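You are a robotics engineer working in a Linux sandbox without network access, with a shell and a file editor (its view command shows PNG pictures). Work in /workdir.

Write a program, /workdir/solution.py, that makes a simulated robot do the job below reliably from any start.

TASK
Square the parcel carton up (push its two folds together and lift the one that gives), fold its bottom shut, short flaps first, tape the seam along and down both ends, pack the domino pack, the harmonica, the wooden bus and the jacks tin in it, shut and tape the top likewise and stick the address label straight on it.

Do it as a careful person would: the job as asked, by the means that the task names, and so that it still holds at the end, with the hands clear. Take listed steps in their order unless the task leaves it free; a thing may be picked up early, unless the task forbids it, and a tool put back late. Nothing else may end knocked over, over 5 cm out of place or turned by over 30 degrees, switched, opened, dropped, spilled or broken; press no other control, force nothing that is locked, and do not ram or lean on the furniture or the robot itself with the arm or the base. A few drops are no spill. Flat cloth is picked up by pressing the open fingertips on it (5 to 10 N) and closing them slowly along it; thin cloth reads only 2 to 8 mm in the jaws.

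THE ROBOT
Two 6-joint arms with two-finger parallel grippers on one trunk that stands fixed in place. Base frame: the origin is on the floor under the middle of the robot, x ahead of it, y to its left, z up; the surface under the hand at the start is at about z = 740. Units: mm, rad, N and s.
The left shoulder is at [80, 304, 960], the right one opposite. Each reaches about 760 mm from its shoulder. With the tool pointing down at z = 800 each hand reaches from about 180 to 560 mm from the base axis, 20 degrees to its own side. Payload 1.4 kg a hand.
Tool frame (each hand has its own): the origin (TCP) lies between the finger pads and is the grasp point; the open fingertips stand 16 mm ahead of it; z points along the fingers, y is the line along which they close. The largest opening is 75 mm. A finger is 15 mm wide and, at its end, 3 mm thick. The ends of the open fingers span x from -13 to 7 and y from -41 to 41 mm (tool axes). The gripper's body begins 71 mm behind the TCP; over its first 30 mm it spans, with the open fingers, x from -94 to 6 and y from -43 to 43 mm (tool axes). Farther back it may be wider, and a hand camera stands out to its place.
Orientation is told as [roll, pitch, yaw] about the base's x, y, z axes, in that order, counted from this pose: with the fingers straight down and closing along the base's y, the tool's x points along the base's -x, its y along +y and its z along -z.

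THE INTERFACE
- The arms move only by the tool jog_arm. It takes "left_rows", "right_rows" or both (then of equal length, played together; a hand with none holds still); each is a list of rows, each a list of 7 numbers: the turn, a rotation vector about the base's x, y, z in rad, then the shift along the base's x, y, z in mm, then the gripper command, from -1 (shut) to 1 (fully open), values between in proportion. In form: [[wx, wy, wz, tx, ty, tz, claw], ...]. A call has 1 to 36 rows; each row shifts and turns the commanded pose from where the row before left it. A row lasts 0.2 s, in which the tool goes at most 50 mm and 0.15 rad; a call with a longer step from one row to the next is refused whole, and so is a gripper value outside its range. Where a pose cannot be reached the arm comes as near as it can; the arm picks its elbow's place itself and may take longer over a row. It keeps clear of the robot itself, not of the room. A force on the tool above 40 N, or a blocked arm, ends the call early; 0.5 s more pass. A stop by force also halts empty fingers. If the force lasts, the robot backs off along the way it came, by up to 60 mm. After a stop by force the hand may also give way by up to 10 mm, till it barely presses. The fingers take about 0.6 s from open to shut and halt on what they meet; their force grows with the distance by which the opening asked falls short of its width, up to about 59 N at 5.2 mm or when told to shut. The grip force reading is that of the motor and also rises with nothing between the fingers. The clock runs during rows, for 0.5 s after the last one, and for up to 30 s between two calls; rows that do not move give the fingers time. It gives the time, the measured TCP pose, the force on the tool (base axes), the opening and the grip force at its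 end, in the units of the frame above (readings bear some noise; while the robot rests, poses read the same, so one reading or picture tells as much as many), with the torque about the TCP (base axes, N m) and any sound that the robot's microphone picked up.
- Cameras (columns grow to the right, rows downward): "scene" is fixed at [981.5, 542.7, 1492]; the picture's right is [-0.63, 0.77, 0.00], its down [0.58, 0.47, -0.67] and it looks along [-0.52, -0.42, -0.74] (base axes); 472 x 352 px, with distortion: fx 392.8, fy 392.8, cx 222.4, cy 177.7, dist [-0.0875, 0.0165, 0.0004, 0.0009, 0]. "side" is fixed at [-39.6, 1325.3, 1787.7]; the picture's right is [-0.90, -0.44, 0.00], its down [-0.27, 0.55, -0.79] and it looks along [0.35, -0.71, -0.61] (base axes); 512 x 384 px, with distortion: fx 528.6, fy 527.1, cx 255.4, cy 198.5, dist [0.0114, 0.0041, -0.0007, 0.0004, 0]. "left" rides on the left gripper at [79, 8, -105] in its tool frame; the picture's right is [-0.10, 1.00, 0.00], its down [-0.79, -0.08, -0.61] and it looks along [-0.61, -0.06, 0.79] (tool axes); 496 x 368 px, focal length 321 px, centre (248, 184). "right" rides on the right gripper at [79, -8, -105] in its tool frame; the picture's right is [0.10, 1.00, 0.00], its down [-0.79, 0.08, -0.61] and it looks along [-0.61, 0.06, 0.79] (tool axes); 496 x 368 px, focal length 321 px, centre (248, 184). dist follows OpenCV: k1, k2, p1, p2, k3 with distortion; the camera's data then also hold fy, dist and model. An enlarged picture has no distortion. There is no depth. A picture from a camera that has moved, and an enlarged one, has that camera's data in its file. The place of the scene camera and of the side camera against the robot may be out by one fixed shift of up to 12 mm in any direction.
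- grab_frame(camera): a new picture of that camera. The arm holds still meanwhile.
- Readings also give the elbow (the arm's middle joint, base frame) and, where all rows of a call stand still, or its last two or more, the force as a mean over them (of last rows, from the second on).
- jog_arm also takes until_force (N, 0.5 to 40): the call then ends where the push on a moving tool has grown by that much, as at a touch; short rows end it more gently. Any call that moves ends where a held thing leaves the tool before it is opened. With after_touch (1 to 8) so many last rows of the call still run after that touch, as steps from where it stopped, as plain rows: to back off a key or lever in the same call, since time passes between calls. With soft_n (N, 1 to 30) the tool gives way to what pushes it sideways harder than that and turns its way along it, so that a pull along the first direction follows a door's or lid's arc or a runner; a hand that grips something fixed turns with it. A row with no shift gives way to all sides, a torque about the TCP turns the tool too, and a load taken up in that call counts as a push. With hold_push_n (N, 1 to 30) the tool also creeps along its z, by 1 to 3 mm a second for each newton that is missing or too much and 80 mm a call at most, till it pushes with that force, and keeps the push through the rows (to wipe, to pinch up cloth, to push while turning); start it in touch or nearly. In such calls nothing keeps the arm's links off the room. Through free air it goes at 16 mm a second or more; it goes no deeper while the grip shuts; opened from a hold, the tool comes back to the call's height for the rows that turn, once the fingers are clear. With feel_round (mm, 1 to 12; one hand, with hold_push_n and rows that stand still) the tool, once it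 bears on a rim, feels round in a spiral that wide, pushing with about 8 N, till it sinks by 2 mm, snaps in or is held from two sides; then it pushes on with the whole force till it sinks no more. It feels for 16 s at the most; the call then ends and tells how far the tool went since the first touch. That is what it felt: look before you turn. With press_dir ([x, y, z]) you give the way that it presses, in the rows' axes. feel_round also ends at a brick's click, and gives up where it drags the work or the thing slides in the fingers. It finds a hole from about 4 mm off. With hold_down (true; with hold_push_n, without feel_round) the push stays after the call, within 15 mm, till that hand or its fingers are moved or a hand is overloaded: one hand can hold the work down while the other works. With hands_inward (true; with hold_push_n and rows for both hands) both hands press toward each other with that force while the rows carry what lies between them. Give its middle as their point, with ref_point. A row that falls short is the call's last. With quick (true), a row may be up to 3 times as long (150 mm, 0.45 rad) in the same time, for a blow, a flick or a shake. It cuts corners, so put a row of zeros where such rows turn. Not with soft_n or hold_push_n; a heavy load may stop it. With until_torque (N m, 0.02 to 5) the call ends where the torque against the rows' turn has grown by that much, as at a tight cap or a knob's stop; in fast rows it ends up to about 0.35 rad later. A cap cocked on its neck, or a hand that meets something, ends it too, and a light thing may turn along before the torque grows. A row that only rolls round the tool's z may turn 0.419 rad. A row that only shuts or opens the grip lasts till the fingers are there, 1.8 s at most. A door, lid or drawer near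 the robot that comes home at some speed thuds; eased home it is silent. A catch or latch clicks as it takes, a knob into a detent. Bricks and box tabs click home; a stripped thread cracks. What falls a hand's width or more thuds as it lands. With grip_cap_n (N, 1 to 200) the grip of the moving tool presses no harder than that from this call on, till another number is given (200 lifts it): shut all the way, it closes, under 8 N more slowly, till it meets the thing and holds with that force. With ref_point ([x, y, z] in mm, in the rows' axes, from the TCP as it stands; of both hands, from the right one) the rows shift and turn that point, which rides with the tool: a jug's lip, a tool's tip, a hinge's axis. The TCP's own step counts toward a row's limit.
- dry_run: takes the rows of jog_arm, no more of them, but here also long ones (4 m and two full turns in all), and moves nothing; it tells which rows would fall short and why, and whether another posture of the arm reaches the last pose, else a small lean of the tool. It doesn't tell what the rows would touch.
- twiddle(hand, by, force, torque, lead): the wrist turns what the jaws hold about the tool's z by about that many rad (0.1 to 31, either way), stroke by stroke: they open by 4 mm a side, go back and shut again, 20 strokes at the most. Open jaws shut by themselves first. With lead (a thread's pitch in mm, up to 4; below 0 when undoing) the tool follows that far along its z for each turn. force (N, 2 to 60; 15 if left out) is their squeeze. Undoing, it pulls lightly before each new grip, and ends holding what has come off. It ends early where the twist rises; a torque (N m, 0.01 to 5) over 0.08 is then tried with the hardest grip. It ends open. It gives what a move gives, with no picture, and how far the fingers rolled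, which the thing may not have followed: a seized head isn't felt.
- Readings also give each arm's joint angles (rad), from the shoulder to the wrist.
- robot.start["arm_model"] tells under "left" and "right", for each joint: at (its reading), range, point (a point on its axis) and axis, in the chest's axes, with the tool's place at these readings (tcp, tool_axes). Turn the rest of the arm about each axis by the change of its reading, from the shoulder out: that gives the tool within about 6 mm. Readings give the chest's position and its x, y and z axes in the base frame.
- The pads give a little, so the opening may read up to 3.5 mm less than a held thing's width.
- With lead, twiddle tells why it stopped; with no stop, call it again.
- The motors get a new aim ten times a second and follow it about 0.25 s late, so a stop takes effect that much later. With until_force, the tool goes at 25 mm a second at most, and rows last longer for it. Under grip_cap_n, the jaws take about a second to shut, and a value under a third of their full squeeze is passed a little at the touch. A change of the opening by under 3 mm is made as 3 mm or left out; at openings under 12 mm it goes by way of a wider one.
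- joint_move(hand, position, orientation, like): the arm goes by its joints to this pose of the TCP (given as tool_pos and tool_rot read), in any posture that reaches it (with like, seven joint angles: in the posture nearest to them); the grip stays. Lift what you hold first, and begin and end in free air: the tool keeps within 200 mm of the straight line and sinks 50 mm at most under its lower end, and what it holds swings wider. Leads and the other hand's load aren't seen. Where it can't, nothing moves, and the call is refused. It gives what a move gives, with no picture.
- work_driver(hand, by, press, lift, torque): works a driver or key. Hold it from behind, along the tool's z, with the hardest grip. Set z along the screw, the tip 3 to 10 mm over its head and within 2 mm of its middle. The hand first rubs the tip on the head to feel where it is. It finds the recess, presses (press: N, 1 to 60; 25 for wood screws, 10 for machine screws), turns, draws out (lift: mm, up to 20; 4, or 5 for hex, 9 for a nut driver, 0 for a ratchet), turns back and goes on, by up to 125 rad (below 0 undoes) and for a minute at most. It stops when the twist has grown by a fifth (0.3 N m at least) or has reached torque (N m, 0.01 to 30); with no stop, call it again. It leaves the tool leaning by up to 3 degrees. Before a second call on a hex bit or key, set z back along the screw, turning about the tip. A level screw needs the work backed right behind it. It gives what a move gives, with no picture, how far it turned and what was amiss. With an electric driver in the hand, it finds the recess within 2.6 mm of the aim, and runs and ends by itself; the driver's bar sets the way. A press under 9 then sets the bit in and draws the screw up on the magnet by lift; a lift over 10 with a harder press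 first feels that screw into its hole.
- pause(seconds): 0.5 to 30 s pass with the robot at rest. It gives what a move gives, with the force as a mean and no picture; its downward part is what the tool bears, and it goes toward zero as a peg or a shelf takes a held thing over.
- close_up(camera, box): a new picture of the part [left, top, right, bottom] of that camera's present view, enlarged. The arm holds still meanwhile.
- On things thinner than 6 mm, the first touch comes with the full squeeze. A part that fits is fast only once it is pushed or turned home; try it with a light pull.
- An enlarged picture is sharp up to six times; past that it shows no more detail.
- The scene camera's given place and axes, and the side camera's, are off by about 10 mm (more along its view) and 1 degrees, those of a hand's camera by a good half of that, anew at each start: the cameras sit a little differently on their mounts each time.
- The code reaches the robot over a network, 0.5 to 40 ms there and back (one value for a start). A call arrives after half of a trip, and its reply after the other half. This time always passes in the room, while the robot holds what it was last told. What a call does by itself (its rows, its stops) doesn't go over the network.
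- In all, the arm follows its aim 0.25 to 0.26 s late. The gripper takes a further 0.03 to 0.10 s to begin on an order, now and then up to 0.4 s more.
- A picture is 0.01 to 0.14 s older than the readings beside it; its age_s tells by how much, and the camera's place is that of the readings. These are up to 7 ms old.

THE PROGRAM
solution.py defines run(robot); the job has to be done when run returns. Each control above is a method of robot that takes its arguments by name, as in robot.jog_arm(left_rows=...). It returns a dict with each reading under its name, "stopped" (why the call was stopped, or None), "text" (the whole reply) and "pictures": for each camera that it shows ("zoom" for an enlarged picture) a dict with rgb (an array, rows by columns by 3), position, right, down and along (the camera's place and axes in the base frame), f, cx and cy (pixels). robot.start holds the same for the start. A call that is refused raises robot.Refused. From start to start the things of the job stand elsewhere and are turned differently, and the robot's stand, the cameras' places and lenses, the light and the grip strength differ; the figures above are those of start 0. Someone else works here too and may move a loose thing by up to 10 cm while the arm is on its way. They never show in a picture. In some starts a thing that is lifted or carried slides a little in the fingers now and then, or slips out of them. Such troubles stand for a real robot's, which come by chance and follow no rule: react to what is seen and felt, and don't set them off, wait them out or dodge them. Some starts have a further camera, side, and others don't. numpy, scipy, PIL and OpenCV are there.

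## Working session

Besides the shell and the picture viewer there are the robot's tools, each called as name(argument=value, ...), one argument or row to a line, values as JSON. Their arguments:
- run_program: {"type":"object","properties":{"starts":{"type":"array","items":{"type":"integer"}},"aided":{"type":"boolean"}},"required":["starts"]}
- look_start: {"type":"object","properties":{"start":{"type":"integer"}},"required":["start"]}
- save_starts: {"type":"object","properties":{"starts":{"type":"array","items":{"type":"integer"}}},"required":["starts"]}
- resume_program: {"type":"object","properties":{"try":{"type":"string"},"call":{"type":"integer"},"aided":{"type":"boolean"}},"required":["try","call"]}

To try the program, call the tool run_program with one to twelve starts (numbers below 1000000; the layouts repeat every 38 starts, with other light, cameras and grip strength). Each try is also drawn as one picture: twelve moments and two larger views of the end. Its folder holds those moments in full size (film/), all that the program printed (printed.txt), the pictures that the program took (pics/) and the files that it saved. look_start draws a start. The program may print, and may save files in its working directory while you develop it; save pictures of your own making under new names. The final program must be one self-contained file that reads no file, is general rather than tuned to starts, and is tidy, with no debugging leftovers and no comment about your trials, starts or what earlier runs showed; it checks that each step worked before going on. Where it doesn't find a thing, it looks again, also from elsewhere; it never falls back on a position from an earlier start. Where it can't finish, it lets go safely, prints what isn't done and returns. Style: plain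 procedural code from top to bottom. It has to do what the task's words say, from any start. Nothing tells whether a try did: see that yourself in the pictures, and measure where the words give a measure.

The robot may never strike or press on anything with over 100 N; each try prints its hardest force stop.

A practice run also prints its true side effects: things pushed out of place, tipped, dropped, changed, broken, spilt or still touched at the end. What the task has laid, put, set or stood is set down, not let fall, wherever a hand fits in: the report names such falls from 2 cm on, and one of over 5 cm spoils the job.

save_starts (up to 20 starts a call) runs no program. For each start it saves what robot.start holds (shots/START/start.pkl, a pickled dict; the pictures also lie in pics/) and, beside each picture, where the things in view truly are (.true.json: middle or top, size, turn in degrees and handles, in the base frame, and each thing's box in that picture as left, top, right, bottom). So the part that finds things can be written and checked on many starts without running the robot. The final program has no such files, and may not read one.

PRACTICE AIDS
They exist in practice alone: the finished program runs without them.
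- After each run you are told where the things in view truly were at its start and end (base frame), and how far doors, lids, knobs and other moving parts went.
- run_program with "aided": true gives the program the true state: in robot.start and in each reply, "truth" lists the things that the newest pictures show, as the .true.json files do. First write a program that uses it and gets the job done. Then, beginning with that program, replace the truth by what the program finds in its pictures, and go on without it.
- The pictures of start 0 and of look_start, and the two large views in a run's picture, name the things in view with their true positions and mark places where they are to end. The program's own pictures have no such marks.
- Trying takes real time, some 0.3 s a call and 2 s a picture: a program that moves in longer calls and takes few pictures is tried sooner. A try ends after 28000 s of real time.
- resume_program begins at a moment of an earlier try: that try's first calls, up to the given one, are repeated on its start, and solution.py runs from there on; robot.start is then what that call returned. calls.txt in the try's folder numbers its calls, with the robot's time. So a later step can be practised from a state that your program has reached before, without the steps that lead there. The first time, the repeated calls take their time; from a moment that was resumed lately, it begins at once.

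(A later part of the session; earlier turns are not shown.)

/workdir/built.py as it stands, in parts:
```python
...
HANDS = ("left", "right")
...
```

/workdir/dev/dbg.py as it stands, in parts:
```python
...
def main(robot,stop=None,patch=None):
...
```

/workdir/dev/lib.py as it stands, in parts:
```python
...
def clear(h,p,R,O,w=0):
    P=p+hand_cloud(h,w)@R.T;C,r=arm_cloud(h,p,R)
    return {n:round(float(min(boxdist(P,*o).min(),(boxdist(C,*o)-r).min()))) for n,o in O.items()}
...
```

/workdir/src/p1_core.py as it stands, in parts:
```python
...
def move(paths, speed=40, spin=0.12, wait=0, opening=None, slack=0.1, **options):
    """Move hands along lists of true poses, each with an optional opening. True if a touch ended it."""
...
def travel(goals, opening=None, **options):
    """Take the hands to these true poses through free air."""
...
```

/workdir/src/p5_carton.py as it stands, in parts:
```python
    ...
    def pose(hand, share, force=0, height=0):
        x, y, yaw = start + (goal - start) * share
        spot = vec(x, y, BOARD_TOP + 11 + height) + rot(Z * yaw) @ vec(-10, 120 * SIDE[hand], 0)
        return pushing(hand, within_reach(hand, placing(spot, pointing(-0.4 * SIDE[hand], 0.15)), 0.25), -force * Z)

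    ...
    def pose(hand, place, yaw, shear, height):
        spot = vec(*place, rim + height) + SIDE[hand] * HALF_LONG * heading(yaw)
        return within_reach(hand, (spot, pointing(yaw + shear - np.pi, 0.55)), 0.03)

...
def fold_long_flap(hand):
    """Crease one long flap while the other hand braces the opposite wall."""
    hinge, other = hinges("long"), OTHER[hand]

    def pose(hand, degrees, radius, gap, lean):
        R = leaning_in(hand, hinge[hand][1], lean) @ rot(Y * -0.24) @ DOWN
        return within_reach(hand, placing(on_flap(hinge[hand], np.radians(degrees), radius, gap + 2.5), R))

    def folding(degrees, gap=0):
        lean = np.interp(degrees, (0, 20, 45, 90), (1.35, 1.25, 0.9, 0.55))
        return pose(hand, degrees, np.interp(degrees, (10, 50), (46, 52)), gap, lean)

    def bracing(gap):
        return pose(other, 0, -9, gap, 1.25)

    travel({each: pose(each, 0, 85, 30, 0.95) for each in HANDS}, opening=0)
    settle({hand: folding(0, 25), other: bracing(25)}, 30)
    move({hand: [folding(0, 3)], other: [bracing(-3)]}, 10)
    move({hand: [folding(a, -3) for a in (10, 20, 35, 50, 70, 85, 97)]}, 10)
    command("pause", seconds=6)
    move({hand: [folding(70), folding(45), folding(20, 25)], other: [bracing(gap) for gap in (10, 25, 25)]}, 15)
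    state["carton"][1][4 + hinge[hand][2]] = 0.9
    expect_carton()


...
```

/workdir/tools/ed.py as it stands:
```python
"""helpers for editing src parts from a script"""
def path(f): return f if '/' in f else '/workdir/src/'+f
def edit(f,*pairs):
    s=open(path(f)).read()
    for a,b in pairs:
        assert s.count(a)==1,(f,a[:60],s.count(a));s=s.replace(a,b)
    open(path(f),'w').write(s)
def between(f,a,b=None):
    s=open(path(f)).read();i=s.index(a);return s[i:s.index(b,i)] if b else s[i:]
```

```bash
cd /workdir/dev; OMP_NUM_THREADS=1 timeout 570 python3 feas.py $(seq 19 37) | grep '|\|FAIL' -B0; cat ../src/p8_label.py; cat build.py
```

```text
21 [410.  84.] | n for taping: ik 2r3
22 [460. -10.] | s long flaps: room -0r:gun:travel_joints849.0
--
25 [452. -13.] | s long flaps: room 3r:gun:travel_joints849.0
--
30 [455.  30.] | s long flaps: room -0r:gun:travel_joints849.0
31 [405.  80.] | ise the fold: trunk -3l
32 [463.  96.] | s long flaps: room 3r:gun:travel_joints854.0
--
36 [418. -73.] | ar the board: ik 3l3


# ---------------------------------------------------------------- the label

# The pinch on the corner that overhangs the feeder: the fingertips' place and turn on the label,
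# the tool's axes in the label's frame, and the tilt that keeps the hand off the lid.
PINCH, PINCH_AXES, PINCH_TILT = vec(-35, 14, 0), pointing(-0.8, SQUARE) @ rot(Z * -SQUARE), rot(Y * 0.33) @ rot(X * 0.22)
PINCH_BACK = -unit(level((PINCH_TILT @ PINCH_AXES)[:, 2]))
LABEL_ON_LID = vec(0, 29, 0)
LABEL_LAG = 0.025                       # the turn that the label loses as the fingers draw out


def note_label(figures):
    state["label"], state["solids"]["label"] = figures, label_solid(*figures)
    state["solids"]["feeder"] = feeder_solid(*(figures[:2] + 33 * heading(figures[2])[:2]), figures[2])


def at_label(middle, yaw, offset=(0, 0, 0), pinch=PINCH):
    Q = rot(Z * yaw)
    return placing(middle + Q @ (vec(*pinch[:2], 1) + offset), Q @ rot(Z * pinch[2]) @ PINCH_TILT @ PINCH_AXES)


def pinched_label(pose, pinch):
    """The label as a solid, hanging flat from the fingers."""
    Q = pose[1] @ PINCH_AXES.T @ rot(Z * -pinch[2])
    return [(pose[0] + pose[1] @ TIP - Q @ vec(*pinch[:2], 0), Q, LABEL / 2)]


def sheet_signal(view, sheet):
    """1 on all that has the very colour of this sheet, its print included, and -1 elsewhere."""
    colours = log_colours(view)
    own = np.median(colours[silhouette(view, sheet) * view["free"] > 0.9], 0)
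    alike = (np.abs(colours - own) < vec(0.035, 0.035, 0.09)).all(2).astype(np.float32)
    for operation, size in ((cv2.MORPH_OPEN, 3), (cv2.MORPH_CLOSE, 13)):
        alike = cv2.morphologyEx(alike, operation, np.ones((size, size)))
    return (2 * alike - 1) * view["free"]


def label_in_fingers():
    """Let the label hang between the other hand's camera and the board, and measure how it is held."""
    travel({"left": placing(vec(390, max(state["board"][1] + 130, 70), 975), pointing(0, 0.2))}, speed=25)
    pose, state["pinch"] = tool_pose("left"), PINCH
    expected = pinched_label(pose, PINCH)
    views = look({"right": expected[0][0]}, 300, 1.3, 0.85)
    signals = [sheet_signal(views[0], expected)]
    found, quality = fit_shape(views, signals, lambda f: pinched_label(pose, f), PINCH, vec(5, 5, 0.1))
    white = likeness(views, [signal(views[0], ["white"])], pinched_label(pose, found))
    report("hanging label", views, vec(*found, likeness(views, signals, expected), white), quality)
    if white > 0.5 and quality > likeness(views, signals, expected) + 0.03:
        state["pinch"] = found
    return white > 0.5


def label_on_feeder():
    for toward in (0.3, 0.9):
        views = look({"left": vec(*state["label"][:2], BOARD_TOP + FEEDER[2])}, 280, toward, 1.3)
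        found, quality = see_label(views)
        report("label", views, found, quality)
        if quality > 0.6 and norm(found[:2] - state["label"][:2]) < 120:
            note_label(found)
            return True
    return False


def take_label():
    """Pinch the label's free end and peel it off the feeder."""
    require(label_on_feeder(), "the label is not on its feeder")
    middle, yaw = vec(*state["label"][:2], BOARD_TOP + FEEDER[2]), state["label"][2]
    travel({"left": at_label(middle, yaw, 45 * PINCH_BACK)}, 30)
    settle({"left": at_label(middle, yaw, 35 * PINCH_BACK)})
    move({"left": [at_label(middle, yaw)]}, 12)
    grip(["left"], 0, 5, grip_cap_n=200)
    state["solids"]["label"] = [(middle - Z * 15, rot(Z * yaw), vec(50, 38, 20))]
    pick_up("left", "label", at_label(middle, yaw))
    move({"left": [at_label(middle, yaw, offset) for offset in ((-8, 0, 12), (-28, 0, 40), (-50, 0, 90))]}, 8)
    if not label_in_fingers() and label_on_feeder():
        let_go("left")
        raise RuntimeError("the label has stayed on its feeder")


def put_label_back():
    middle, yaw = vec(*state["label"][:2], BOARD_TOP + FEEDER[2]), state["label"][2]
    travel({"left": at_label(middle, yaw, (0, 0, 80))}, speed=25)
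    move({"left": [at_label(middle, yaw, (0, 0, 3))]}, 8)
    grip(["left"], 30)
    let_go("left")
    move({"left": [at_label(middle, yaw, 60 * PINCH_BACK)]}, 12)


def lid_spot():
    """Where the label's middle belongs on the shut carton, and the yaw of the seam."""
    middle, yaw = carton_frame(*state["carton"])[0], carton_place()[2]
    return middle + rot(Z * yaw) @ LABEL_ON_LID + Z * (LONG_WALL + CARD) / 2, yaw


def dabbing(middle, yaw, ahead, aside, height, force=0):
    pose = placing(middle + rot(Z * yaw) @ vec(ahead, aside, height), pointing(0.7, 0.6), FINGER_EDGE)
    return pushing("right", pose, -force * Z, FINGER_EDGE)


def lay_label():
    """Lay the label on the lid, far end first, and hold it there while the fingers draw out from under it."""
    middle, yaw = lid_spot()

    def laying(height, drawn=0):
        offset = vec(85 - np.sqrt(85 ** 2 - min(height, 60) ** 2), 0, height - 1) + drawn * PINCH_BACK
        return at_label(middle, yaw + LABEL_LAG, offset, state["pinch"])

    park("right")
    travel({"left": laying(95)}, speed=25)
    settle({"left": laying(75)}, 10)
    move({"left": [laying(height) for height in (60, 50, 40, 30, 20, 12)]}, 4)
    let_go("left")
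    state["label laid"] = True
    travel({"right": dabbing(middle, yaw, 32, -15, 40)}, 0)
    move({"right": [dabbing(middle, yaw, 32, -15, 6)]}, 12)
    move({"right": [dabbing(middle, yaw, 32, -15, 0, 5)]}, 4, wait=1)
    grip(["left"], 11)
    move({"left": [laying(12, 20), raised(laying(12, 45), 15)]}, 6)
    move({"left": [raised(laying(12, 70), 60)]})
    move({"right": [dabbing(middle, yaw, 32, -15, 25)]}, 10)
    park("left")


def see_laid_label():
    """The middle and yaw of the label on the lid."""
    middle, yaw = lid_spot()
    views = []
    for toward in (0.3, 1.2):
        views += look({hand: middle for hand in HANDS}, 330, toward, 1.2)
        signals = [signal(view, ["white"], ["card", "shaded card", "tape", "board"]) for view in views]
        found, quality = fit_shape(views, signals, lambda f: label_solid(*f, middle[2] + 2), vec(*middle[:2], yaw), vec(12, 12, 0.1))
        report("label", views, found, quality)
        if quality > 0.5:
            return vec(*found[:2], middle[2]), found[2]
    raise RuntimeError("the label is not on the lid")


def press_label(middle, yaw):
    park("left")
    travel({"right": dabbing(middle, yaw, 38, 0, 25)}, 0)
    for ahead in (38, 12, -14, -40):
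        move({"right": [dabbing(middle, yaw, ahead, aside, *step) for aside in (0, -27, 27)
                        for step in ((15,), (3,), (0, 4), (3,), (15,))]}, 8)
    move({"right": [dabbing(middle, yaw, -40, 27, 60)]})
"""concatenate the parts into one file without the report calls"""
import glob,re,ast,sys
s=''.join(open(f).read() for f in sorted(glob.glob('/workdir/src/p[0-9]_*.py')))
s=''.join(l for l in s.splitlines(True) if not re.match(r'\s*report\(',l))
assert 'report(' not in s
s=re.sub(r'\n{4,}','\n\n\n',s).rstrip()+'\n'
t=ast.parse(s)
names=[n.id for n in ast.walk(t) if isinstance(n,ast.Name) and isinstance(n.ctx,ast.Load)]
for n in t.body:
    if isinstance(n,ast.FunctionDef):
        if n.name not in names and n.name!='run': print('unused function',n.name)
        st={m.id for m in ast.walk(n) if isinstance(m,ast.Name) and isinstance(m.ctx,ast.Store)}|{a.arg for a in n.args.args}
        ld={m.id for m in ast.walk(n) if isinstance(m,ast.Name) and isinstance(m.ctx,ast.Load)}
        if st-ld-{'_'}: print('unused in',n.name,st-ld-{'_'})
    elif isinstance(n,ast.Assign):
        for m in ast.walk(n.targets[0]):
            if isinstance(m,ast.Name) and m.id not in names: print('unused',m.id)
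open(sys.argv[1] if len(sys.argv)>1 else '/workdir/built.py','w').write(s);print(len(s.splitlines()),'lines, longest',max(map(len,s.splitlines())))
```

```bash
cd /workdir; python3 - <<'E'
import sys;sys.path.insert(0,'tools')
from ed import edit
edit('src/p5_carton.py',("""    travel({each: pose(each, 0, 85, 30, 0.95) for each in HANDS}, opening=0)
""","""    clear = {each: pose(each, 0, 85, 30, 0.95) for each in HANDS}
    travel(clear, opening=0)
"""),("""    move({hand: [folding(70), folding(45), folding(20, 25)], other: [bracing(gap) for gap in (10, 25, 25)]}, 15)
""","""    move({hand: [folding(70), folding(45), folding(20, 25), clear[hand]],
          other: [bracing(10), bracing(25), bracing(25), clear[other]]}, 15)
"""))
E
cd dev; OMP_NUM_THREADS=1 timeout 570 python3 feas.py 0 3 4 7 10 15 22 32 14 31| grep '|\|FAIL' -B0; cd ..; python3 dev/build.py
cat > solution.py <<'E'
import sys;sys.path.insert(0,'/workdir/dev'); import dbg
def run(robot): dbg.main(robot,patch=lambda G:G.update(ENDS=1))
E
```

```text
0 [518.  73.] | n for taping: ik 0r3
--
7 [507.  94.] | n for taping: ik -0r3
10 [467.  84.] | n for taping: ik 2r3
--
14 [351.  45.] | tape the top: room 1r:beyon:tape_seam1000.0
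31 [405.  80.] | ise the fold: trunk -3l
2165 lines, longest 135
```

run_program(
  starts=[105,106,107,108,111,112,113,90,100,101,79,76],
  aided=true,
)

```text
start 105: the program ran to its end; ended at 1313 s after 449 calls; force stops 0; side effects: none; picture: runs/101_start105/film.png
truly, at the start (base frame, mm): parcel carton middle [401.0, 2.0, 751.0], turned -90.0 degrees; domino pack middle [280.0, 343.0, 763.0], turned 138.0 degrees; parcel carton inside top [362.0, 2.0, 827.0], turned -90.0 degrees; harmonica middle [276.0, 143.0, 759.0], turned 8.0 degrees; wooden bus middle [451.0, -513.0, 764.0], turned -1.0 degrees; jacks tin middle [397.0, 240.0, 763.0], turned -90.0 degrees; address label middle [470.0, 237.0, 824.0], turned -90.0 degrees; label feeder middle [503.0, 237.0, 786.0], turned -90.0 degrees; parcel carton back bottom flap middle [317.0, -148.0, 760.0], turned to 0.0 degrees (shut 90.0, open 0.0); parcel carton left bottom flap middle [322.0, 37.0, 757.0], turned to 0.0 degrees (shut 90.0, open 0.0); parcel carton front bottom flap middle [318.0, 2.0, 751.0], turned to 0.0 degrees (shut 90.0, open 0.0); parcel carton left wall middle [402.0, 37.0, 757.0], turned to 2.0 degrees (shut 90.0, open 0.0); parcel carton right bottom flap middle [321.0, -183.0, 753.0], turned to -0.0 degrees (shut 90.0, open 0.0); parcel carton back wall middle [401.0, -148.0, 760.0], turned to 178.0 degrees (shut 90.0, open 0.0); packing board middle [401.0, -73.0, 744.0], turned -90.0 degrees; parcel carton left top flap middle [481.0, 37.0, 757.0], turned to 0.0 degrees (shut 90.0, open 0.0)
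truly, at the end (base frame, mm): parcel carton middle [417.0, -21.0, 796.0], turned 21.0 degrees; domino pack middle [450.0, -95.0, 770.0], turned -158.0 degrees; harmonica middle [465.0, -134.0, 766.0], turned 19.0 degrees; wooden bus middle [434.0, -51.0, 769.0], turned 21.0 degrees; jacks tin middle [451.0, -92.0, 798.0], turned -65.0 degrees; address label middle [438.0, -63.0, 844.0], turned -74.0 degrees; red tape gun middle [386.0, -373.0, 778.0], turned 1.0 degrees; teal painting shirt middle [381.0, 529.0, 772.0], its own corners (two of the hem, then the upper outer ends) [[296.0, 515.0, 742.0], [373.0, 533.0, 741.0], [429.0, 431.0, 741.0], [324.0, 603.0, 741.0]], the middle of its top edge [471.0, 502.0, 742.0], 20% lying open; parcel carton left top flap middle [377.0, -116.0, 836.0], turned to 93.1 degrees (shut 90.0, open 0.0); label feeder middle [503.0, 237.0, 786.0], turned -90.0 degrees; parcel carton back top flap middle [463.0, -127.0, 842.0], turned to 90.3 degrees (shut 90.0, open 0.0); parcel carton left wall middle [342.0, -132.0, 796.0], turned to 87.5 degrees (shut 90.0, open 0.0); parcel carton back wall middle [477.0, -163.0, 796.0], turned to 92.5 degrees (shut 90.0, open 0.0); parcel carton front top flap middle [430.0, -57.0, 842.0], turned to 90.4 degrees (shut 90.0, open 0.0); parcel carton back bottom flap middle [463.0, -127.0, 751.0], turned to 90.0 degrees (shut 90.0, open 0.0); parcel carton right top flap middle [516.0, -67.0, 836.0], turned to 92.8 degrees (shut 90.0, open 0.0)
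truly, parts that move: parcel carton back bottom flap turns from 90 (shut) to 0 (open) degrees: 0 at the start, -4.8 to 90.4 on the way, 90 at the end; parcel carton left bottom flap turns from 90 (shut) to 0 (open) degrees: 0 at the start, 0 to 156.3 on the way, 89.7 at the end; parcel carton front bottom flap turns from 90 (shut) to 0 (open) degrees: 0 at the start, -0.7 to 90.4 on the way, 90 at the end; parcel carton left wall turns from 90 (shut) to 0 (open) degrees: 2 at the start, 2 to 131.2 on the way, 87.5 at the end; parcel carton right bottom flap turns from 90 (shut) to 0 (open) degrees: -0 at the start, -0.5 to 155.4 on the way, 89.7 at the end; parcel carton back wall turns from 90 (shut) to 0 (open) degrees: 178 at the start, 48.8 to 178 on the way, 92.5 at the end; parcel carton left top flap turns from 90 (shut) to 0 (open) degrees: 0 at the start, 0 to 155.9 on the way, 93.1 at the end; parcel carton back top flap turns from 90 (shut) to 0 (open) degrees: 0 at the start, -1.6 to 90.4 on the way, 90.3 at the end
[440] The label lies 4 degrees off the seam's line.

start 106: the program ran to its end; ended at 1245 s after 421 calls; force stops 0; side effects: none; picture: runs/101_start106/film.png
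truly, at the start (base frame, mm): parcel carton middle [455.0, 105.0, 751.0], turned -90.0 degrees; domino pack middle [321.0, 433.0, 763.0], turned -67.0 degrees; parcel carton inside top [415.0, 105.0, 827.0], turned -90.0 degrees; harmonica middle [335.0, 315.0, 759.0], turned -93.0 degrees; wooden bus middle [419.0, -409.0, 764.0], turned 57.0 degrees; jacks tin middle [406.0, 328.0, 763.0], turned -79.0 degrees; address label middle [523.0, 340.0, 824.0], turned -90.0 degrees; red tape gun middle [439.0, -271.0, 778.0], turned 2.0 degrees; teal painting shirt middle [431.0, 629.0, 772.0], its own corners (two of the hem, then the upper outer ends) [[346.0, 615.0, 742.0], [423.0, 633.0, 741.0], [479.0, 531.0, 741.0], [374.0, 703.0, 741.0]], the middle of its top edge [521.0, 602.0, 742.0], 20% lying open; parcel carton right bottom flap middle [375.0, -80.0, 753.0], turned to -0.0 degrees (shut 90.0, open 0.0); parcel carton right wall middle [455.0, -80.0, 753.0], turned to 2.0 degrees (shut 90.0, open 0.0); parcel carton back bottom flap middle [371.0, -45.0, 760.0], turned to 0.0 degrees (shut 90.0, open 0.0); parcel carton back wall middle [455.0, -45.0, 760.0], turned to 178.0 degrees (shut 90.0, open 0.0); parcel carton right top flap middle [535.0, -80.0, 753.0], turned to -0.0 degrees (shut 90.0, open 0.0)
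truly, at the end (base frame, mm): parcel carton middle [432.0, -32.0, 796.0], turned 19.0 degrees; domino pack middle [463.0, -103.0, 770.0], turned -160.0 degrees; harmonica middle [481.0, -145.0, 766.0], turned 18.0 degrees; wooden bus middle [448.0, -60.0, 769.0], turned 24.0 degrees; jacks tin middle [468.0, -101.0, 798.0], turned -177.0 degrees; address label middle [453.0, -80.0, 844.0], turned -73.0 degrees; red tape gun middle [436.0, -272.0, 778.0], turned 1.0 degrees; parcel carton left top flap middle [390.0, -126.0, 836.0], turned to 93.2 degrees (shut 90.0, open 0.0); label feeder middle [556.0, 340.0, 786.0], turned -90.0 degrees; parcel carton back top flap middle [476.0, -138.0, 842.0], turned to 90.2 degrees (shut 90.0, open 0.0); parcel carton left wall middle [355.0, -140.0, 796.0], turned to 87.5 degrees (shut 90.0, open 0.0); parcel carton back wall middle [489.0, -174.0, 796.0], turned to 92.5 degrees (shut 90.0, open 0.0); teal painting shirt middle [431.0, 629.0, 772.0], its own corners (two of the hem, then the upper outer ends) [[346.0, 615.0, 742.0], [423.0, 633.0, 741.0], [479.0, 531.0, 741.0], [374.0, 703.0, 741.0]], the middle of its top edge [521.0, 602.0, 742.0], 20% lying open; parcel carton front top flap middle [445.0, -68.0, 842.0], turned to 90.4 degrees (shut 90.0, open 0.0); parcel carton left bottom flap middle [390.0, -126.0, 754.0], turned to 89.7 degrees (shut 90.0, open 0.0); parcel carton back bottom flap middle [476.0, -138.0, 751.0], turned to 90.0 degrees (shut 90.0, open 0.0)
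truly, parts that move: parcel carton right bottom flap turns from 90 (shut) to 0 (open) degrees: -0 at the start, -0.3 to 156.1 on the way, 89.7 at the end; parcel carton right wall turns from 90 (shut) to 0 (open) degrees: 2 at the start, 2 to 131.5 on the way, 87.5 at the end; parcel carton back bottom flap turns from 90 (shut) to 0 (open) degrees: 0 at the start, -5 to 90.4 on the way, 90 at the end; parcel carton back wall turns from 90 (shut) to 0 (open) degrees: 178 at the start, 48.5 to 178 on the way, 92.5 at the end; parcel carton right top flap turns from 90 (shut) to 0 (open) degrees: -0 at the start, -0 to 153 on the way, 91.1 at the end; parcel carton left wall turns from 90 (shut) to 0 (open) degrees: 2 at the start, 2 to 131.5 on the way, 87.5 at the end; parcel carton left bottom flap turns from 90 (shut) to 0 (open) degrees: 0 at the start, -1.6 to 152.4 on the way, 89.7 at the end; parcel carton front bottom flap turns from 90 (shut) to 0 (open) degrees: 0 at the start, -0.6 to 90.3 on the way, 90 at the end
[413] The label lies 1 degrees off the seam's line.

start 107: the program ran to its end; ended at 1651 s after 575 calls; force stops 0; side effects: none; picture: runs/101_start107/film.png
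truly, at the start (base frame, mm): domino pack middle [302.0, 474.0, 763.0], turned 74.0 degrees; parcel carton inside top [389.0, 157.0, 827.0], turned -90.0 degrees; harmonica middle [239.0, 315.0, 759.0], turned 60.0 degrees; wooden bus middle [387.0, -363.0, 764.0], turned -111.0 degrees; jacks tin middle [433.0, 495.0, 763.0], turned 92.0 degrees; address label middle [473.0, 390.0, 824.0], turned -90.0 degrees; red tape gun middle [389.0, -221.0, 778.0], turned 2.0 degrees; teal painting shirt middle [381.0, 679.0, 772.0], its own corners (two of the hem, then the upper outer ends) [[296.0, 665.0, 742.0], [373.0, 683.0, 741.0], [429.0, 581.0, 741.0], [324.0, 753.0, 741.0]], the middle of its top edge [471.0, 652.0, 742.0], 20% lying open; parcel carton right wall middle [427.0, -28.0, 753.0], turned to 2.0 degrees (shut 90.0, open 0.0); parcel carton back bottom flap middle [344.0, 7.0, 760.0], turned to 0.0 degrees (shut 90.0, open 0.0); parcel carton back wall middle [428.0, 7.0, 760.0], turned to 178.0 degrees (shut 90.0, open 0.0); parcel carton right top flap middle [507.0, -29.0, 753.0], turned to -0.0 degrees (shut 90.0, open 0.0); label feeder middle [506.0, 390.0, 786.0], turned -90.0 degrees
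truly, at the end (base frame, mm): parcel carton middle [416.0, 20.0, 796.0], turned 19.0 degrees; domino pack middle [446.0, -52.0, 770.0], turned 19.0 degrees; harmonica middle [460.0, -97.0, 766.0], turned -162.0 degrees; wooden bus middle [430.0, -11.0, 767.0], turned -160.0 degrees; jacks tin middle [449.0, -52.0, 798.0], turned 42.0 degrees; address label middle [440.0, -25.0, 844.0], turned -73.0 degrees; label feeder middle [506.0, 390.0, 786.0], turned -90.0 degrees; red tape gun middle [393.0, -213.0, 778.0], turned 0.0 degrees; parcel carton left top flap middle [373.0, -74.0, 836.0], turned to 92.7 degrees (shut 90.0, open 0.0); parcel carton back top flap middle [459.0, -87.0, 842.0], turned to 90.3 degrees (shut 90.0, open 0.0); parcel carton back wall middle [471.0, -123.0, 796.0], turned to 92.6 degrees (shut 90.0, open 0.0); parcel carton left wall middle [338.0, -88.0, 796.0], turned to 87.4 degrees (shut 90.0, open 0.0); teal painting shirt middle [381.0, 679.0, 772.0], its own corners (two of the hem, then the upper outer ends) [[296.0, 665.0, 742.0], [373.0, 683.0, 741.0], [429.0, 581.0, 741.0], [324.0, 753.0, 741.0]], the middle of its top edge [471.0, 652.0, 742.0], 20% lying open; packing board middle [405.0, 80.0, 744.0], turned -90.0 degrees; parcel carton left bottom flap middle [373.0, -74.0, 754.0], turned to 89.7 degrees (shut 90.0, open 0.0); parcel carton front top flap middle [428.0, -16.0, 842.0], turned to 90.4 degrees (shut 90.0, open 0.0)
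truly, parts that move: parcel carton right wall turns from 90 (shut) to 0 (open) degrees: 2 at the start, 2 to 130.6 on the way, 87.4 at the end; parcel carton back bottom flap turns from 90 (shut) to 0 (open) degrees: 0 at the start, -4.6 to 90.4 on the way, 90 at the end; parcel carton back wall turns from 90 (shut) to 0 (open) degrees: 178 at the start, 49.4 to 178 on the way, 92.6 at the end; parcel carton right top flap turns from 90 (shut) to 0 (open) degrees: -0 at the start, -0 to 156.6 on the way, 93.5 at the end; parcel carton left wall turns from 90 (shut) to 0 (open) degrees: 2 at the start, 2 to 130.6 on the way, 87.4 at the end; parcel carton left top flap turns from 90 (shut) to 0 (open) degrees: 0 at the start, -0.1 to 155.4 on the way, 92.7 at the end; parcel carton left bottom flap turns from 90 (shut) to 0 (open) degrees: 0 at the start, -0.3 to 154.8 on the way, 89.7 at the end; parcel carton front top flap turns from 90 (shut) to 0 (open) degrees: 0 at the start, 0 to 90.4 on the way, 90.4 at the end
[82] Could not raise the fold: the fold has not stayed up
[262] Could not pack the harmonica: stopped in row 12 (left hand): the held thing left the tool; the commanded pose is now the measured 
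[265] The harmonica has slipped from the fingers.
[465] Could not tape the top: the seam is not taped from end to end
[565] The label lies 2 degrees off the seam's line.

start 108: the program ran to its end; ended at 1375 s after 478 calls; force stops 0; side effects: none; picture: runs/101_start108/film.png
truly, at the start (base frame, mm): parcel carton middle [464.0, 171.0, 751.0], turned -91.0 degrees; domino pack middle [311.0, 515.0, 763.0], turned 113.0 degrees; parcel carton inside top [424.0, 172.0, 827.0], turned -91.0 degrees; harmonica middle [306.0, 311.0, 759.0], turned 2.0 degrees; wooden bus middle [444.0, -344.0, 764.0], turned 51.0 degrees; jacks tin middle [432.0, 479.0, 763.0], turned 75.0 degrees; address label middle [536.0, 405.0, 824.0], turned -91.0 degrees; parcel carton back bottom flap middle [378.0, 23.0, 760.0], turned to 0.0 degrees (shut 90.0, open 0.0); parcel carton left bottom flap middle [385.0, 208.0, 757.0], turned to 0.0 degrees (shut 90.0, open 0.0); parcel carton front bottom flap middle [380.0, 173.0, 751.0], turned to 0.0 degrees (shut 90.0, open 0.0); parcel carton back wall middle [462.0, 21.0, 760.0], turned to 178.0 degrees (shut 90.0, open 0.0); parcel carton left wall middle [465.0, 206.0, 757.0], turned to 2.0 degrees (shut 90.0, open 0.0); packing board middle [463.0, 96.0, 744.0], turned -91.0 degrees; red tape gun middle [442.0, -204.0, 778.0], turned 1.0 degrees; parcel carton back top flap middle [546.0, 20.0, 760.0], turned to 0.0 degrees (shut 90.0, open 0.0); parcel carton left top flap middle [545.0, 205.0, 757.0], turned to 0.0 degrees (shut 90.0, open 0.0)
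truly, at the end (base frame, mm): parcel carton middle [438.0, 39.0, 796.0], turned 20.0 degrees; domino pack middle [468.0, -30.0, 770.0], turned 20.0 degrees; harmonica middle [484.0, -78.0, 766.0], turned 20.0 degrees; wooden bus middle [454.0, 10.0, 767.0], turned 20.0 degrees; jacks tin middle [472.0, -34.0, 798.0], turned 29.0 degrees; address label middle [458.0, -5.0, 844.0], turned -71.0 degrees; red tape gun middle [444.0, -195.0, 778.0], turned 0.0 degrees; label feeder middle [569.0, 405.0, 786.0], turned -91.0 degrees; parcel carton left top flap middle [398.0, -55.0, 836.0], turned to 92.8 degrees (shut 90.0, open 0.0); parcel carton left wall middle [363.0, -70.0, 796.0], turned to 87.4 degrees (shut 90.0, open 0.0); parcel carton back top flap middle [484.0, -67.0, 842.0], turned to 90.3 degrees (shut 90.0, open 0.0); parcel carton back wall middle [497.0, -102.0, 796.0], turned to 92.6 degrees (shut 90.0, open 0.0); teal painting shirt middle [431.0, 679.0, 772.0], its own corners (two of the hem, then the upper outer ends) [[346.0, 665.0, 742.0], [423.0, 683.0, 741.0], [479.0, 581.0, 741.0], [374.0, 753.0, 741.0]], the middle of its top edge [521.0, 652.0, 742.0], 20% lying open; packing board middle [463.0, 96.0, 744.0], turned -91.0 degrees
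truly, parts that move: parcel carton back bottom flap turns from 90 (shut) to 0 (open) degrees: 0 at the start, -4.4 to 90.4 on the way, 90 at the end; parcel carton left bottom flap turns from 90 (shut) to 0 (open) degrees: 0 at the start, 0 to 154.7 on the way, 89.7 at the end; parcel carton front bottom flap turns from 90 (shut) to 0 (open) degrees: 0 at the start, -0.7 to 90.4 on the way, 90 at the end; parcel carton back wall turns from 90 (shut) to 0 (open) degrees: 178 at the start, 49.1 to 178 on the way, 92.6 at the end; parcel carton left wall turns from 90 (shut) to 0 (open) degrees: 2 at the start, 2 to 130.9 on the way, 87.4 at the end; parcel carton back top flap turns from 90 (shut) to 0 (open) degrees: 0 at the start, -1.2 to 90.4 on the way, 90.3 at the end; parcel carton left top flap turns from 90 (shut) to 0 (open) degrees: 0 at the start, 0 to 155.5 on the way, 92.8 at the end; parcel carton front top flap turns from 90 (shut) to 0 (open) degrees: 0 at the start, 0 to 90.4 on the way, 90.4 at the end
[368] Could not tape the top: the seam is not taped from end to end
[468] The label lies 1 degrees off the seam's line.

start 111: the program ran to its end; ended at 1343 s after 471 calls; force stops 0; side effects: none; picture: runs/101_start111/film.png
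truly, at the start (base frame, mm): parcel carton middle [362.0, -23.0, 751.0], turned -75.0 degrees; domino pack middle [301.0, 336.0, 763.0], turned 87.0 degrees; parcel carton inside top [324.0, -34.0, 827.0], turned -75.0 degrees; harmonica middle [379.0, 138.0, 759.0], turned -174.0 degrees; wooden bus middle [547.0, -515.0, 764.0], turned 158.0 degrees; jacks tin middle [361.0, 234.0, 763.0], turned -179.0 degrees; address label middle [461.0, 232.0, 824.0], turned -88.0 degrees; parcel carton left bottom flap middle [275.0, -11.0, 757.0], turned to 0.0 degrees (shut 90.0, open 0.0); parcel carton front bottom flap middle [281.0, -45.0, 751.0], turned to 0.0 degrees (shut 90.0, open 0.0); teal painting shirt middle [381.0, 529.0, 772.0], its own corners (two of the hem, then the upper outer ends) [[296.0, 515.0, 742.0], [373.0, 533.0, 741.0], [429.0, 431.0, 741.0], [324.0, 603.0, 741.0]], the middle of its top edge [471.0, 502.0, 742.0], 20% lying open; parcel carton left wall middle [352.0, 11.0, 757.0], turned to 2.0 degrees (shut 90.0, open 0.0); parcel carton back bottom flap middle [321.0, -190.0, 760.0], turned to 0.0 degrees (shut 90.0, open 0.0); packing board middle [403.0, -80.0, 744.0], turned -88.0 degrees; parcel carton back wall middle [401.0, -168.0, 760.0], turned to 178.0 degrees (shut 90.0, open 0.0); parcel carton right bottom flap middle [334.0, -223.0, 753.0], turned to -0.0 degrees (shut 90.0, open 0.0); parcel carton left top flap middle [429.0, 32.0, 757.0], turned to 0.0 degrees (shut 90.0, open 0.0)
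truly, at the end (base frame, mm): parcel carton middle [428.0, -32.0, 796.0], turned 18.0 degrees; domino pack middle [455.0, -107.0, 770.0], turned 19.0 degrees; harmonica middle [472.0, -147.0, 766.0], turned -162.0 degrees; wooden bus middle [442.0, -63.0, 767.0], turned -160.0 degrees; jacks tin middle [461.0, -107.0, 798.0], turned -29.0 degrees; address label middle [446.0, -73.0, 844.0], turned -76.0 degrees; red tape gun middle [401.0, -381.0, 778.0], turned 3.0 degrees; teal painting shirt middle [381.0, 529.0, 772.0], its own corners (two of the hem, then the upper outer ends) [[296.0, 515.0, 742.0], [373.0, 533.0, 741.0], [429.0, 431.0, 741.0], [324.0, 603.0, 741.0]], the middle of its top edge [471.0, 502.0, 742.0], 20% lying open; parcel carton left top flap middle [384.0, -125.0, 838.0], turned to 90.8 degrees (shut 90.0, open 0.0); label feeder middle [494.0, 233.0, 786.0], turned -88.0 degrees; parcel carton back top flap middle [470.0, -139.0, 842.0], turned to 90.3 degrees (shut 90.0, open 0.0); parcel carton left wall middle [349.0, -139.0, 796.0], turned to 87.4 degrees (shut 90.0, open 0.0); parcel carton back wall middle [482.0, -176.0, 796.0], turned to 92.6 degrees (shut 90.0, open 0.0); parcel carton front top flap middle [440.0, -68.0, 842.0], turned to 90.3 degrees (shut 90.0, open 0.0); parcel carton left bottom flap middle [384.0, -125.0, 754.0], turned to 89.7 degrees (shut 90.0, open 0.0); parcel carton back bottom flap middle [470.0, -139.0, 751.0], turned to 90.0 degrees (shut 90.0, open 0.0)
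truly, parts that move: parcel carton left bottom flap turns from 90 (shut) to 0 (open) degrees: 0 at the start, -1.3 to 156.5 on the way, 89.7 at the end; parcel carton front bottom flap turns from 90 (shut) to 0 (open) degrees: 0 at the start, -0.8 to 90.4 on the way, 90 at the end; parcel carton left wall turns from 90 (shut) to 0 (open) degrees: 2 at the start, 2 to 131.4 on the way, 87.4 at the end; parcel carton back bottom flap turns from 90 (shut) to 0 (open) degrees: 0 at the start, -5.3 to 90.4 on the way, 90 at the end; parcel carton back wall turns from 90 (shut) to 0 (open) degrees: 178 at the start, 48.6 to 178 on the way, 92.6 at the end; parcel carton right bottom flap turns from 90 (shut) to 0 (open) degrees: -0 at the start, -0.6 to 153.2 on the way, 89.7 at the end; parcel carton left top flap turns from 90 (shut) to 0 (open) degrees: 0 at the start, 0 to 152.3 on the way, 90.8 at the end; parcel carton back top flap turns from 90 (shut) to 0 (open) degrees: 0 at the start, -1 to 90.4 on the way, 90.3 at the end
[463] The label lies 5 degrees off the seam's line.

start 112: the program ran to its end; ended at 457 s after 187 calls; force stops 0; side effects: none; picture: runs/101_start112/film.png
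truly, at the start (base frame, mm): parcel carton middle [419.0, 1.0, 751.0], turned -91.0 degrees; domino pack middle [262.0, 305.0, 763.0], turned 51.0 degrees; parcel carton inside top [379.0, 2.0, 827.0], turned -91.0 degrees; harmonica middle [231.0, 165.0, 755.0], turned 89.0 degrees; wooden bus middle [508.0, -491.0, 764.0], turned 152.0 degrees; jacks tin middle [407.0, 235.0, 763.0], turned -29.0 degrees; address label middle [491.0, 235.0, 824.0], turned -91.0 degrees; label feeder middle [524.0, 235.0, 786.0], turned -91.0 degrees; parcel carton left bottom flap middle [340.0, 38.0, 757.0], turned to 0.0 degrees (shut 90.0, open 0.0); parcel carton left wall middle [420.0, 37.0, 757.0], turned to 2.0 degrees (shut 90.0, open 0.0); red tape gun middle [395.0, -374.0, 778.0], turned 1.0 degrees; parcel carton front bottom flap middle [335.0, 3.0, 751.0], turned to 0.0 degrees (shut 90.0, open 0.0); parcel carton left top flap middle [500.0, 35.0, 757.0], turned to 0.0 degrees (shut 90.0, open 0.0); parcel carton front top flap middle [503.0, 0.0, 751.0], turned to 0.0 degrees (shut 90.0, open 0.0); packing board middle [418.0, -73.0, 744.0], turned -91.0 degrees; parcel carton right bottom flap middle [336.0, -182.0, 753.0], turned to -0.0 degrees (shut 90.0, open 0.0)
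truly, at the end (base frame, mm): parcel carton middle [419.0, 1.0, 751.0], turned -91.0 degrees; domino pack middle [262.0, 305.0, 763.0], turned 51.0 degrees; parcel carton inside top [379.0, 2.0, 827.0], turned -91.0 degrees; harmonica middle [231.0, 165.0, 755.0], turned 89.0 degrees; wooden bus middle [508.0, -491.0, 764.0], turned 152.0 degrees; jacks tin middle [407.0, 235.0, 763.0], turned -29.0 degrees; address label middle [491.0, 235.0, 824.0], turned -91.0 degrees; parcel carton left bottom flap middle [340.0, 38.0, 757.0], turned to 0.0 degrees (shut 90.0, open 0.0); parcel carton left wall middle [420.0, 37.0, 757.0], turned to 2.0 degrees (shut 90.0, open 0.0); parcel carton back bottom flap middle [332.0, -147.0, 760.0], turned to 0.0 degrees (shut 90.0, open 0.0); parcel carton front bottom flap middle [335.0, 3.0, 751.0], turned to 0.0 degrees (shut 90.0, open 0.0); parcel carton right wall middle [415.0, -184.0, 753.0], turned to 2.0 degrees (shut 90.0, open 0.0); parcel carton back wall middle [416.0, -148.0, 760.0], turned to 178.0 degrees (shut 90.0, open 0.0); parcel carton left top flap middle [500.0, 35.0, 757.0], turned to 0.0 degrees (shut 90.0, open 0.0); red tape gun middle [395.0, -374.0, 778.0], turned 1.0 degrees; label feeder middle [524.0, 235.0, 786.0], turned -91.0 degrees
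truly, parts that move: parcel carton left bottom flap turns from 90 (shut) to 0 (open) degrees: 0 at the start, 0 to 0 on the way, 0 at the end; parcel carton left wall turns from 90 (shut) to 0 (open) degrees: 2 at the start, 2 to 2 on the way, 2 at the end; parcel carton front bottom flap turns from 90 (shut) to 0 (open) degrees: 0 at the start, 0 to 0 on the way, 0 at the end; parcel carton left top flap turns from 90 (shut) to 0 (open) degrees: 0 at the start, 0 to 0 on the way, 0 at the end; parcel carton front top flap turns from 90 (shut) to 0 (open) degrees: 0 at the start, 0 to 0 on the way, 0 at the end; parcel carton right bottom flap turns from 90 (shut) to 0 (open) degrees: -0 at the start, -0 to -0 on the way, -0 at the end; parcel carton back wall turns from 90 (shut) to 0 (open) degrees: 178 at the start, 178 to 178 on the way, 178 at the end; parcel carton right wall turns from 90 (shut) to 0 (open) degrees: 2 at the start, 2 to 2 on the way, 2 at the end
[71] Could not clear the board: the harmonica cannot be found
[139] Could not clear the board: the harmonica cannot be taken
[142] Could not free the left hand: the left hand cannot reach [ 210.  321. 1076.]
[177] Could not clear the board: the harmonica cannot be found
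FAILED clear the board

start 113: the program ran to its end; ended at 1221 s after 431 calls; force stops 0; side effects: none; picture: runs/101_start113/film.png
truly, at the start (base frame, mm): parcel carton middle [404.0, 59.0, 751.0], turned -71.0 degrees; domino pack middle [266.0, 431.0, 763.0], turned -9.0 degrees; parcel carton inside top [366.0, 47.0, 827.0], turned -71.0 degrees; harmonica middle [256.0, 222.0, 759.0], turned 4.0 degrees; wooden bus middle [472.0, -446.0, 764.0], turned 100.0 degrees; jacks tin middle [413.0, 425.0, 763.0], turned -98.0 degrees; address label middle [474.0, 301.0, 824.0], turned -91.0 degrees; red tape gun middle [382.0, -309.0, 778.0], turned 1.0 degrees; teal painting shirt middle [381.0, 579.0, 772.0], its own corners (two of the hem, then the upper outer ends) [[296.0, 565.0, 742.0], [373.0, 583.0, 741.0], [429.0, 481.0, 741.0], [324.0, 653.0, 741.0]], the middle of its top edge [471.0, 552.0, 742.0], 20% lying open; parcel carton right bottom flap middle [387.0, -142.0, 753.0], turned to -0.0 degrees (shut 90.0, open 0.0); parcel carton back bottom flap middle [372.0, -110.0, 760.0], turned to 0.0 degrees (shut 90.0, open 0.0); parcel carton right wall middle [463.0, -116.0, 753.0], turned to 2.0 degrees (shut 90.0, open 0.0); parcel carton back wall middle [452.0, -83.0, 760.0], turned to 178.0 degrees (shut 90.0, open 0.0); label feeder middle [507.0, 301.0, 786.0], turned -91.0 degrees
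truly, at the end (base frame, mm): parcel carton middle [414.0, -25.0, 796.0], turned 22.0 degrees; harmonica middle [459.0, -138.0, 766.0], turned 22.0 degrees; wooden bus middle [432.0, -56.0, 767.0], turned -158.0 degrees; jacks tin middle [451.0, -95.0, 798.0], turned -124.0 degrees; address label middle [474.0, 301.0, 824.0], turned -91.0 degrees; parcel carton front top flap middle [429.0, -61.0, 842.0], turned to 90.4 degrees (shut 90.0, open 0.0); parcel carton left top flap middle [377.0, -121.0, 837.0], turned to 92.4 degrees (shut 90.0, open 0.0); parcel carton back top flap middle [464.0, -130.0, 842.0], turned to 90.4 degrees (shut 90.0, open 0.0); parcel carton left wall middle [343.0, -137.0, 796.0], turned to 87.4 degrees (shut 90.0, open 0.0); parcel carton right top flap middle [515.0, -69.0, 836.0], turned to 93.1 degrees (shut 90.0, open 0.0); parcel carton back wall middle [478.0, -165.0, 796.0], turned to 92.6 degrees (shut 90.0, open 0.0); red tape gun middle [485.0, -258.0, 778.0], turned -13.0 degrees; packing board middle [403.0, -8.0, 744.0], turned -91.0 degrees; parcel carton front bottom flap middle [429.0, -61.0, 751.0], turned to 90.0 degrees (shut 90.0, open 0.0); parcel carton right wall middle [550.0, -53.0, 796.0], turned to 87.4 degrees (shut 90.0, open 0.0); parcel carton back bottom flap middle [464.0, -130.0, 751.0], turned to 90.0 degrees (shut 90.0, open 0.0)
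truly, parts that move: parcel carton right bottom flap turns from 90 (shut) to 0 (open) degrees: -0 at the start, -0.1 to 156 on the way, 89.7 at the end; parcel carton back bottom flap turns from 90 (shut) to 0 (open) degrees: 0 at the start, -6.1 to 90.4 on the way, 90 at the end; parcel carton right wall turns from 90 (shut) to 0 (open) degrees: 2 at the start, 2 to 131.7 on the way, 87.4 at the end; parcel carton back wall turns from 90 (shut) to 0 (open) degrees: 178 at the start, 48.3 to 178 on the way, 92.6 at the end; parcel carton left top flap turns from 90 (shut) to 0 (open) degrees: 0 at the start, 0 to 155.2 on the way, 92.4 at the end; parcel carton left wall turns from 90 (shut) to 0 (open) degrees: 2 at the start, 2 to 131.7 on the way, 87.4 at the end; parcel carton front top flap turns from 90 (shut) to 0 (open) degrees: 0 at the start, 0 to 90.4 on the way, 90.4 at the end; parcel carton left bottom flap turns from 90 (shut) to 0 (open) degrees: 0 at the start, -1.2 to 155 on the way, 89.7 at the end
[183] The carton has slipped from the fingertips.
[334] Could not tape the top: stopped in row 16 (right hand): the held thing left the tool; the commanded pose is now the measured one
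[335] The gun has slipped from the fingers.
[391] Could not tape the top: the seam is not taped from end to end
[414] Could not tape the top: stopped in row 22 (right hand): the held thing left the tool; the commanded pose is now the measured one
[415] The gun has slipped from the fingers.
FAILED tape the top

start 90: the program ran to its end; ended at 1347 s after 475 calls; force stops 0; side effects: none; picture: runs/101_start90/film.png
truly, at the start (base frame, mm): parcel carton middle [353.0, 120.0, 751.0], turned -91.0 degrees; domino pack middle [242.0, 479.0, 763.0], turned -151.0 degrees; parcel carton inside top [313.0, 121.0, 827.0], turned -91.0 degrees; harmonica middle [219.0, 308.0, 759.0], turned -77.0 degrees; wooden bus middle [288.0, -402.0, 764.0], turned 35.0 degrees; jacks tin middle [335.0, 373.0, 763.0], turned -4.0 degrees; address label middle [426.0, 354.0, 824.0], turned -91.0 degrees; parcel carton back bottom flap middle [266.0, -28.0, 760.0], turned to 0.0 degrees (shut 90.0, open 0.0); parcel carton back wall middle [349.0, -30.0, 760.0], turned to 178.0 degrees (shut 90.0, open 0.0); packing board middle [351.0, 45.0, 744.0], turned -91.0 degrees; parcel carton front bottom flap middle [269.0, 122.0, 751.0], turned to 0.0 degrees (shut 90.0, open 0.0); parcel carton left bottom flap middle [274.0, 157.0, 757.0], turned to 0.0 degrees (shut 90.0, open 0.0); parcel carton left wall middle [354.0, 155.0, 757.0], turned to 2.0 degrees (shut 90.0, open 0.0); parcel carton back top flap middle [433.0, -32.0, 760.0], turned to 0.0 degrees (shut 90.0, open 0.0); label feeder middle [459.0, 353.0, 786.0], turned -91.0 degrees; parcel carton front top flap middle [437.0, 118.0, 751.0], turned to 0.0 degrees (shut 90.0, open 0.0)
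truly, at the end (base frame, mm): parcel carton middle [410.0, 8.0, 796.0], turned 23.0 degrees; domino pack middle [443.0, -63.0, 770.0], turned -157.0 degrees; harmonica middle [459.0, -105.0, 766.0], turned 22.0 degrees; jacks tin middle [447.0, -61.0, 798.0], turned -117.0 degrees; address label middle [432.0, -32.0, 844.0], turned -68.0 degrees; label feeder middle [460.0, 355.0, 786.0], turned -92.0 degrees; red tape gun middle [346.0, -256.0, 778.0], turned -2.0 degrees; parcel carton left top flap middle [374.0, -89.0, 837.0], turned to 92.2 degrees (shut 90.0, open 0.0); teal painting shirt middle [330.0, 630.0, 772.0], its own corners (two of the hem, then the upper outer ends) [[246.0, 615.0, 742.0], [323.0, 633.0, 741.0], [379.0, 531.0, 741.0], [274.0, 703.0, 741.0]], the middle of its top edge [421.0, 602.0, 742.0], 20% lying open; parcel carton back top flap middle [461.0, -96.0, 842.0], turned to 90.3 degrees (shut 90.0, open 0.0); parcel carton left wall middle [340.0, -105.0, 796.0], turned to 87.4 degrees (shut 90.0, open 0.0); parcel carton back wall middle [476.0, -131.0, 796.0], turned to 92.6 degrees (shut 90.0, open 0.0); parcel carton left bottom flap middle [374.0, -89.0, 754.0], turned to 89.7 degrees (shut 90.0, open 0.0); parcel carton front top flap middle [425.0, -28.0, 842.0], turned to 90.3 degrees (shut 90.0, open 0.0); parcel carton back bottom flap middle [461.0, -96.0, 751.0], turned to 90.0 degrees (shut 90.0, open 0.0); parcel carton right top flap middle [512.0, -35.0, 836.0], turned to 93.0 degrees (shut 90.0, open 0.0)
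truly, parts that move: parcel carton back bottom flap turns from 90 (shut) to 0 (open) degrees: 0 at the start, -4.4 to 90.4 on the way, 90 at the end; parcel carton back wall turns from 90 (shut) to 0 (open) degrees: 178 at the start, 49.5 to 178 on the way, 92.6 at the end; parcel carton front bottom flap turns from 90 (shut) to 0 (open) degrees: 0 at the start, -2.4 to 90.4 on the way, 90 at the end; parcel carton left bottom flap turns from 90 (shut) to 0 (open) degrees: 0 at the start, -0.8 to 155.4 on the way, 89.7 at the end; parcel carton left wall turns from 90 (shut) to 0 (open) degrees: 2 at the start, 2 to 130.5 on the way, 87.4 at the end; parcel carton back top flap turns from 90 (shut) to 0 (open) degrees: 0 at the start, -0.9 to 90.4 on the way, 90.3 at the end; parcel carton front top flap turns from 90 (shut) to 0 (open) degrees: 0 at the start, 0 to 90.4 on the way, 90.3 at the end; parcel carton left top flap turns from 90 (shut) to 0 (open) degrees: 0 at the start, 0 to 154.4 on the way, 92.2 at the end
[454] The label lies 1 degrees off the seam's line.

start 100: the program ran to its end; ended at 1322 s after 459 calls; force stops 0; side effects: none; picture: runs/101_start100/film.png
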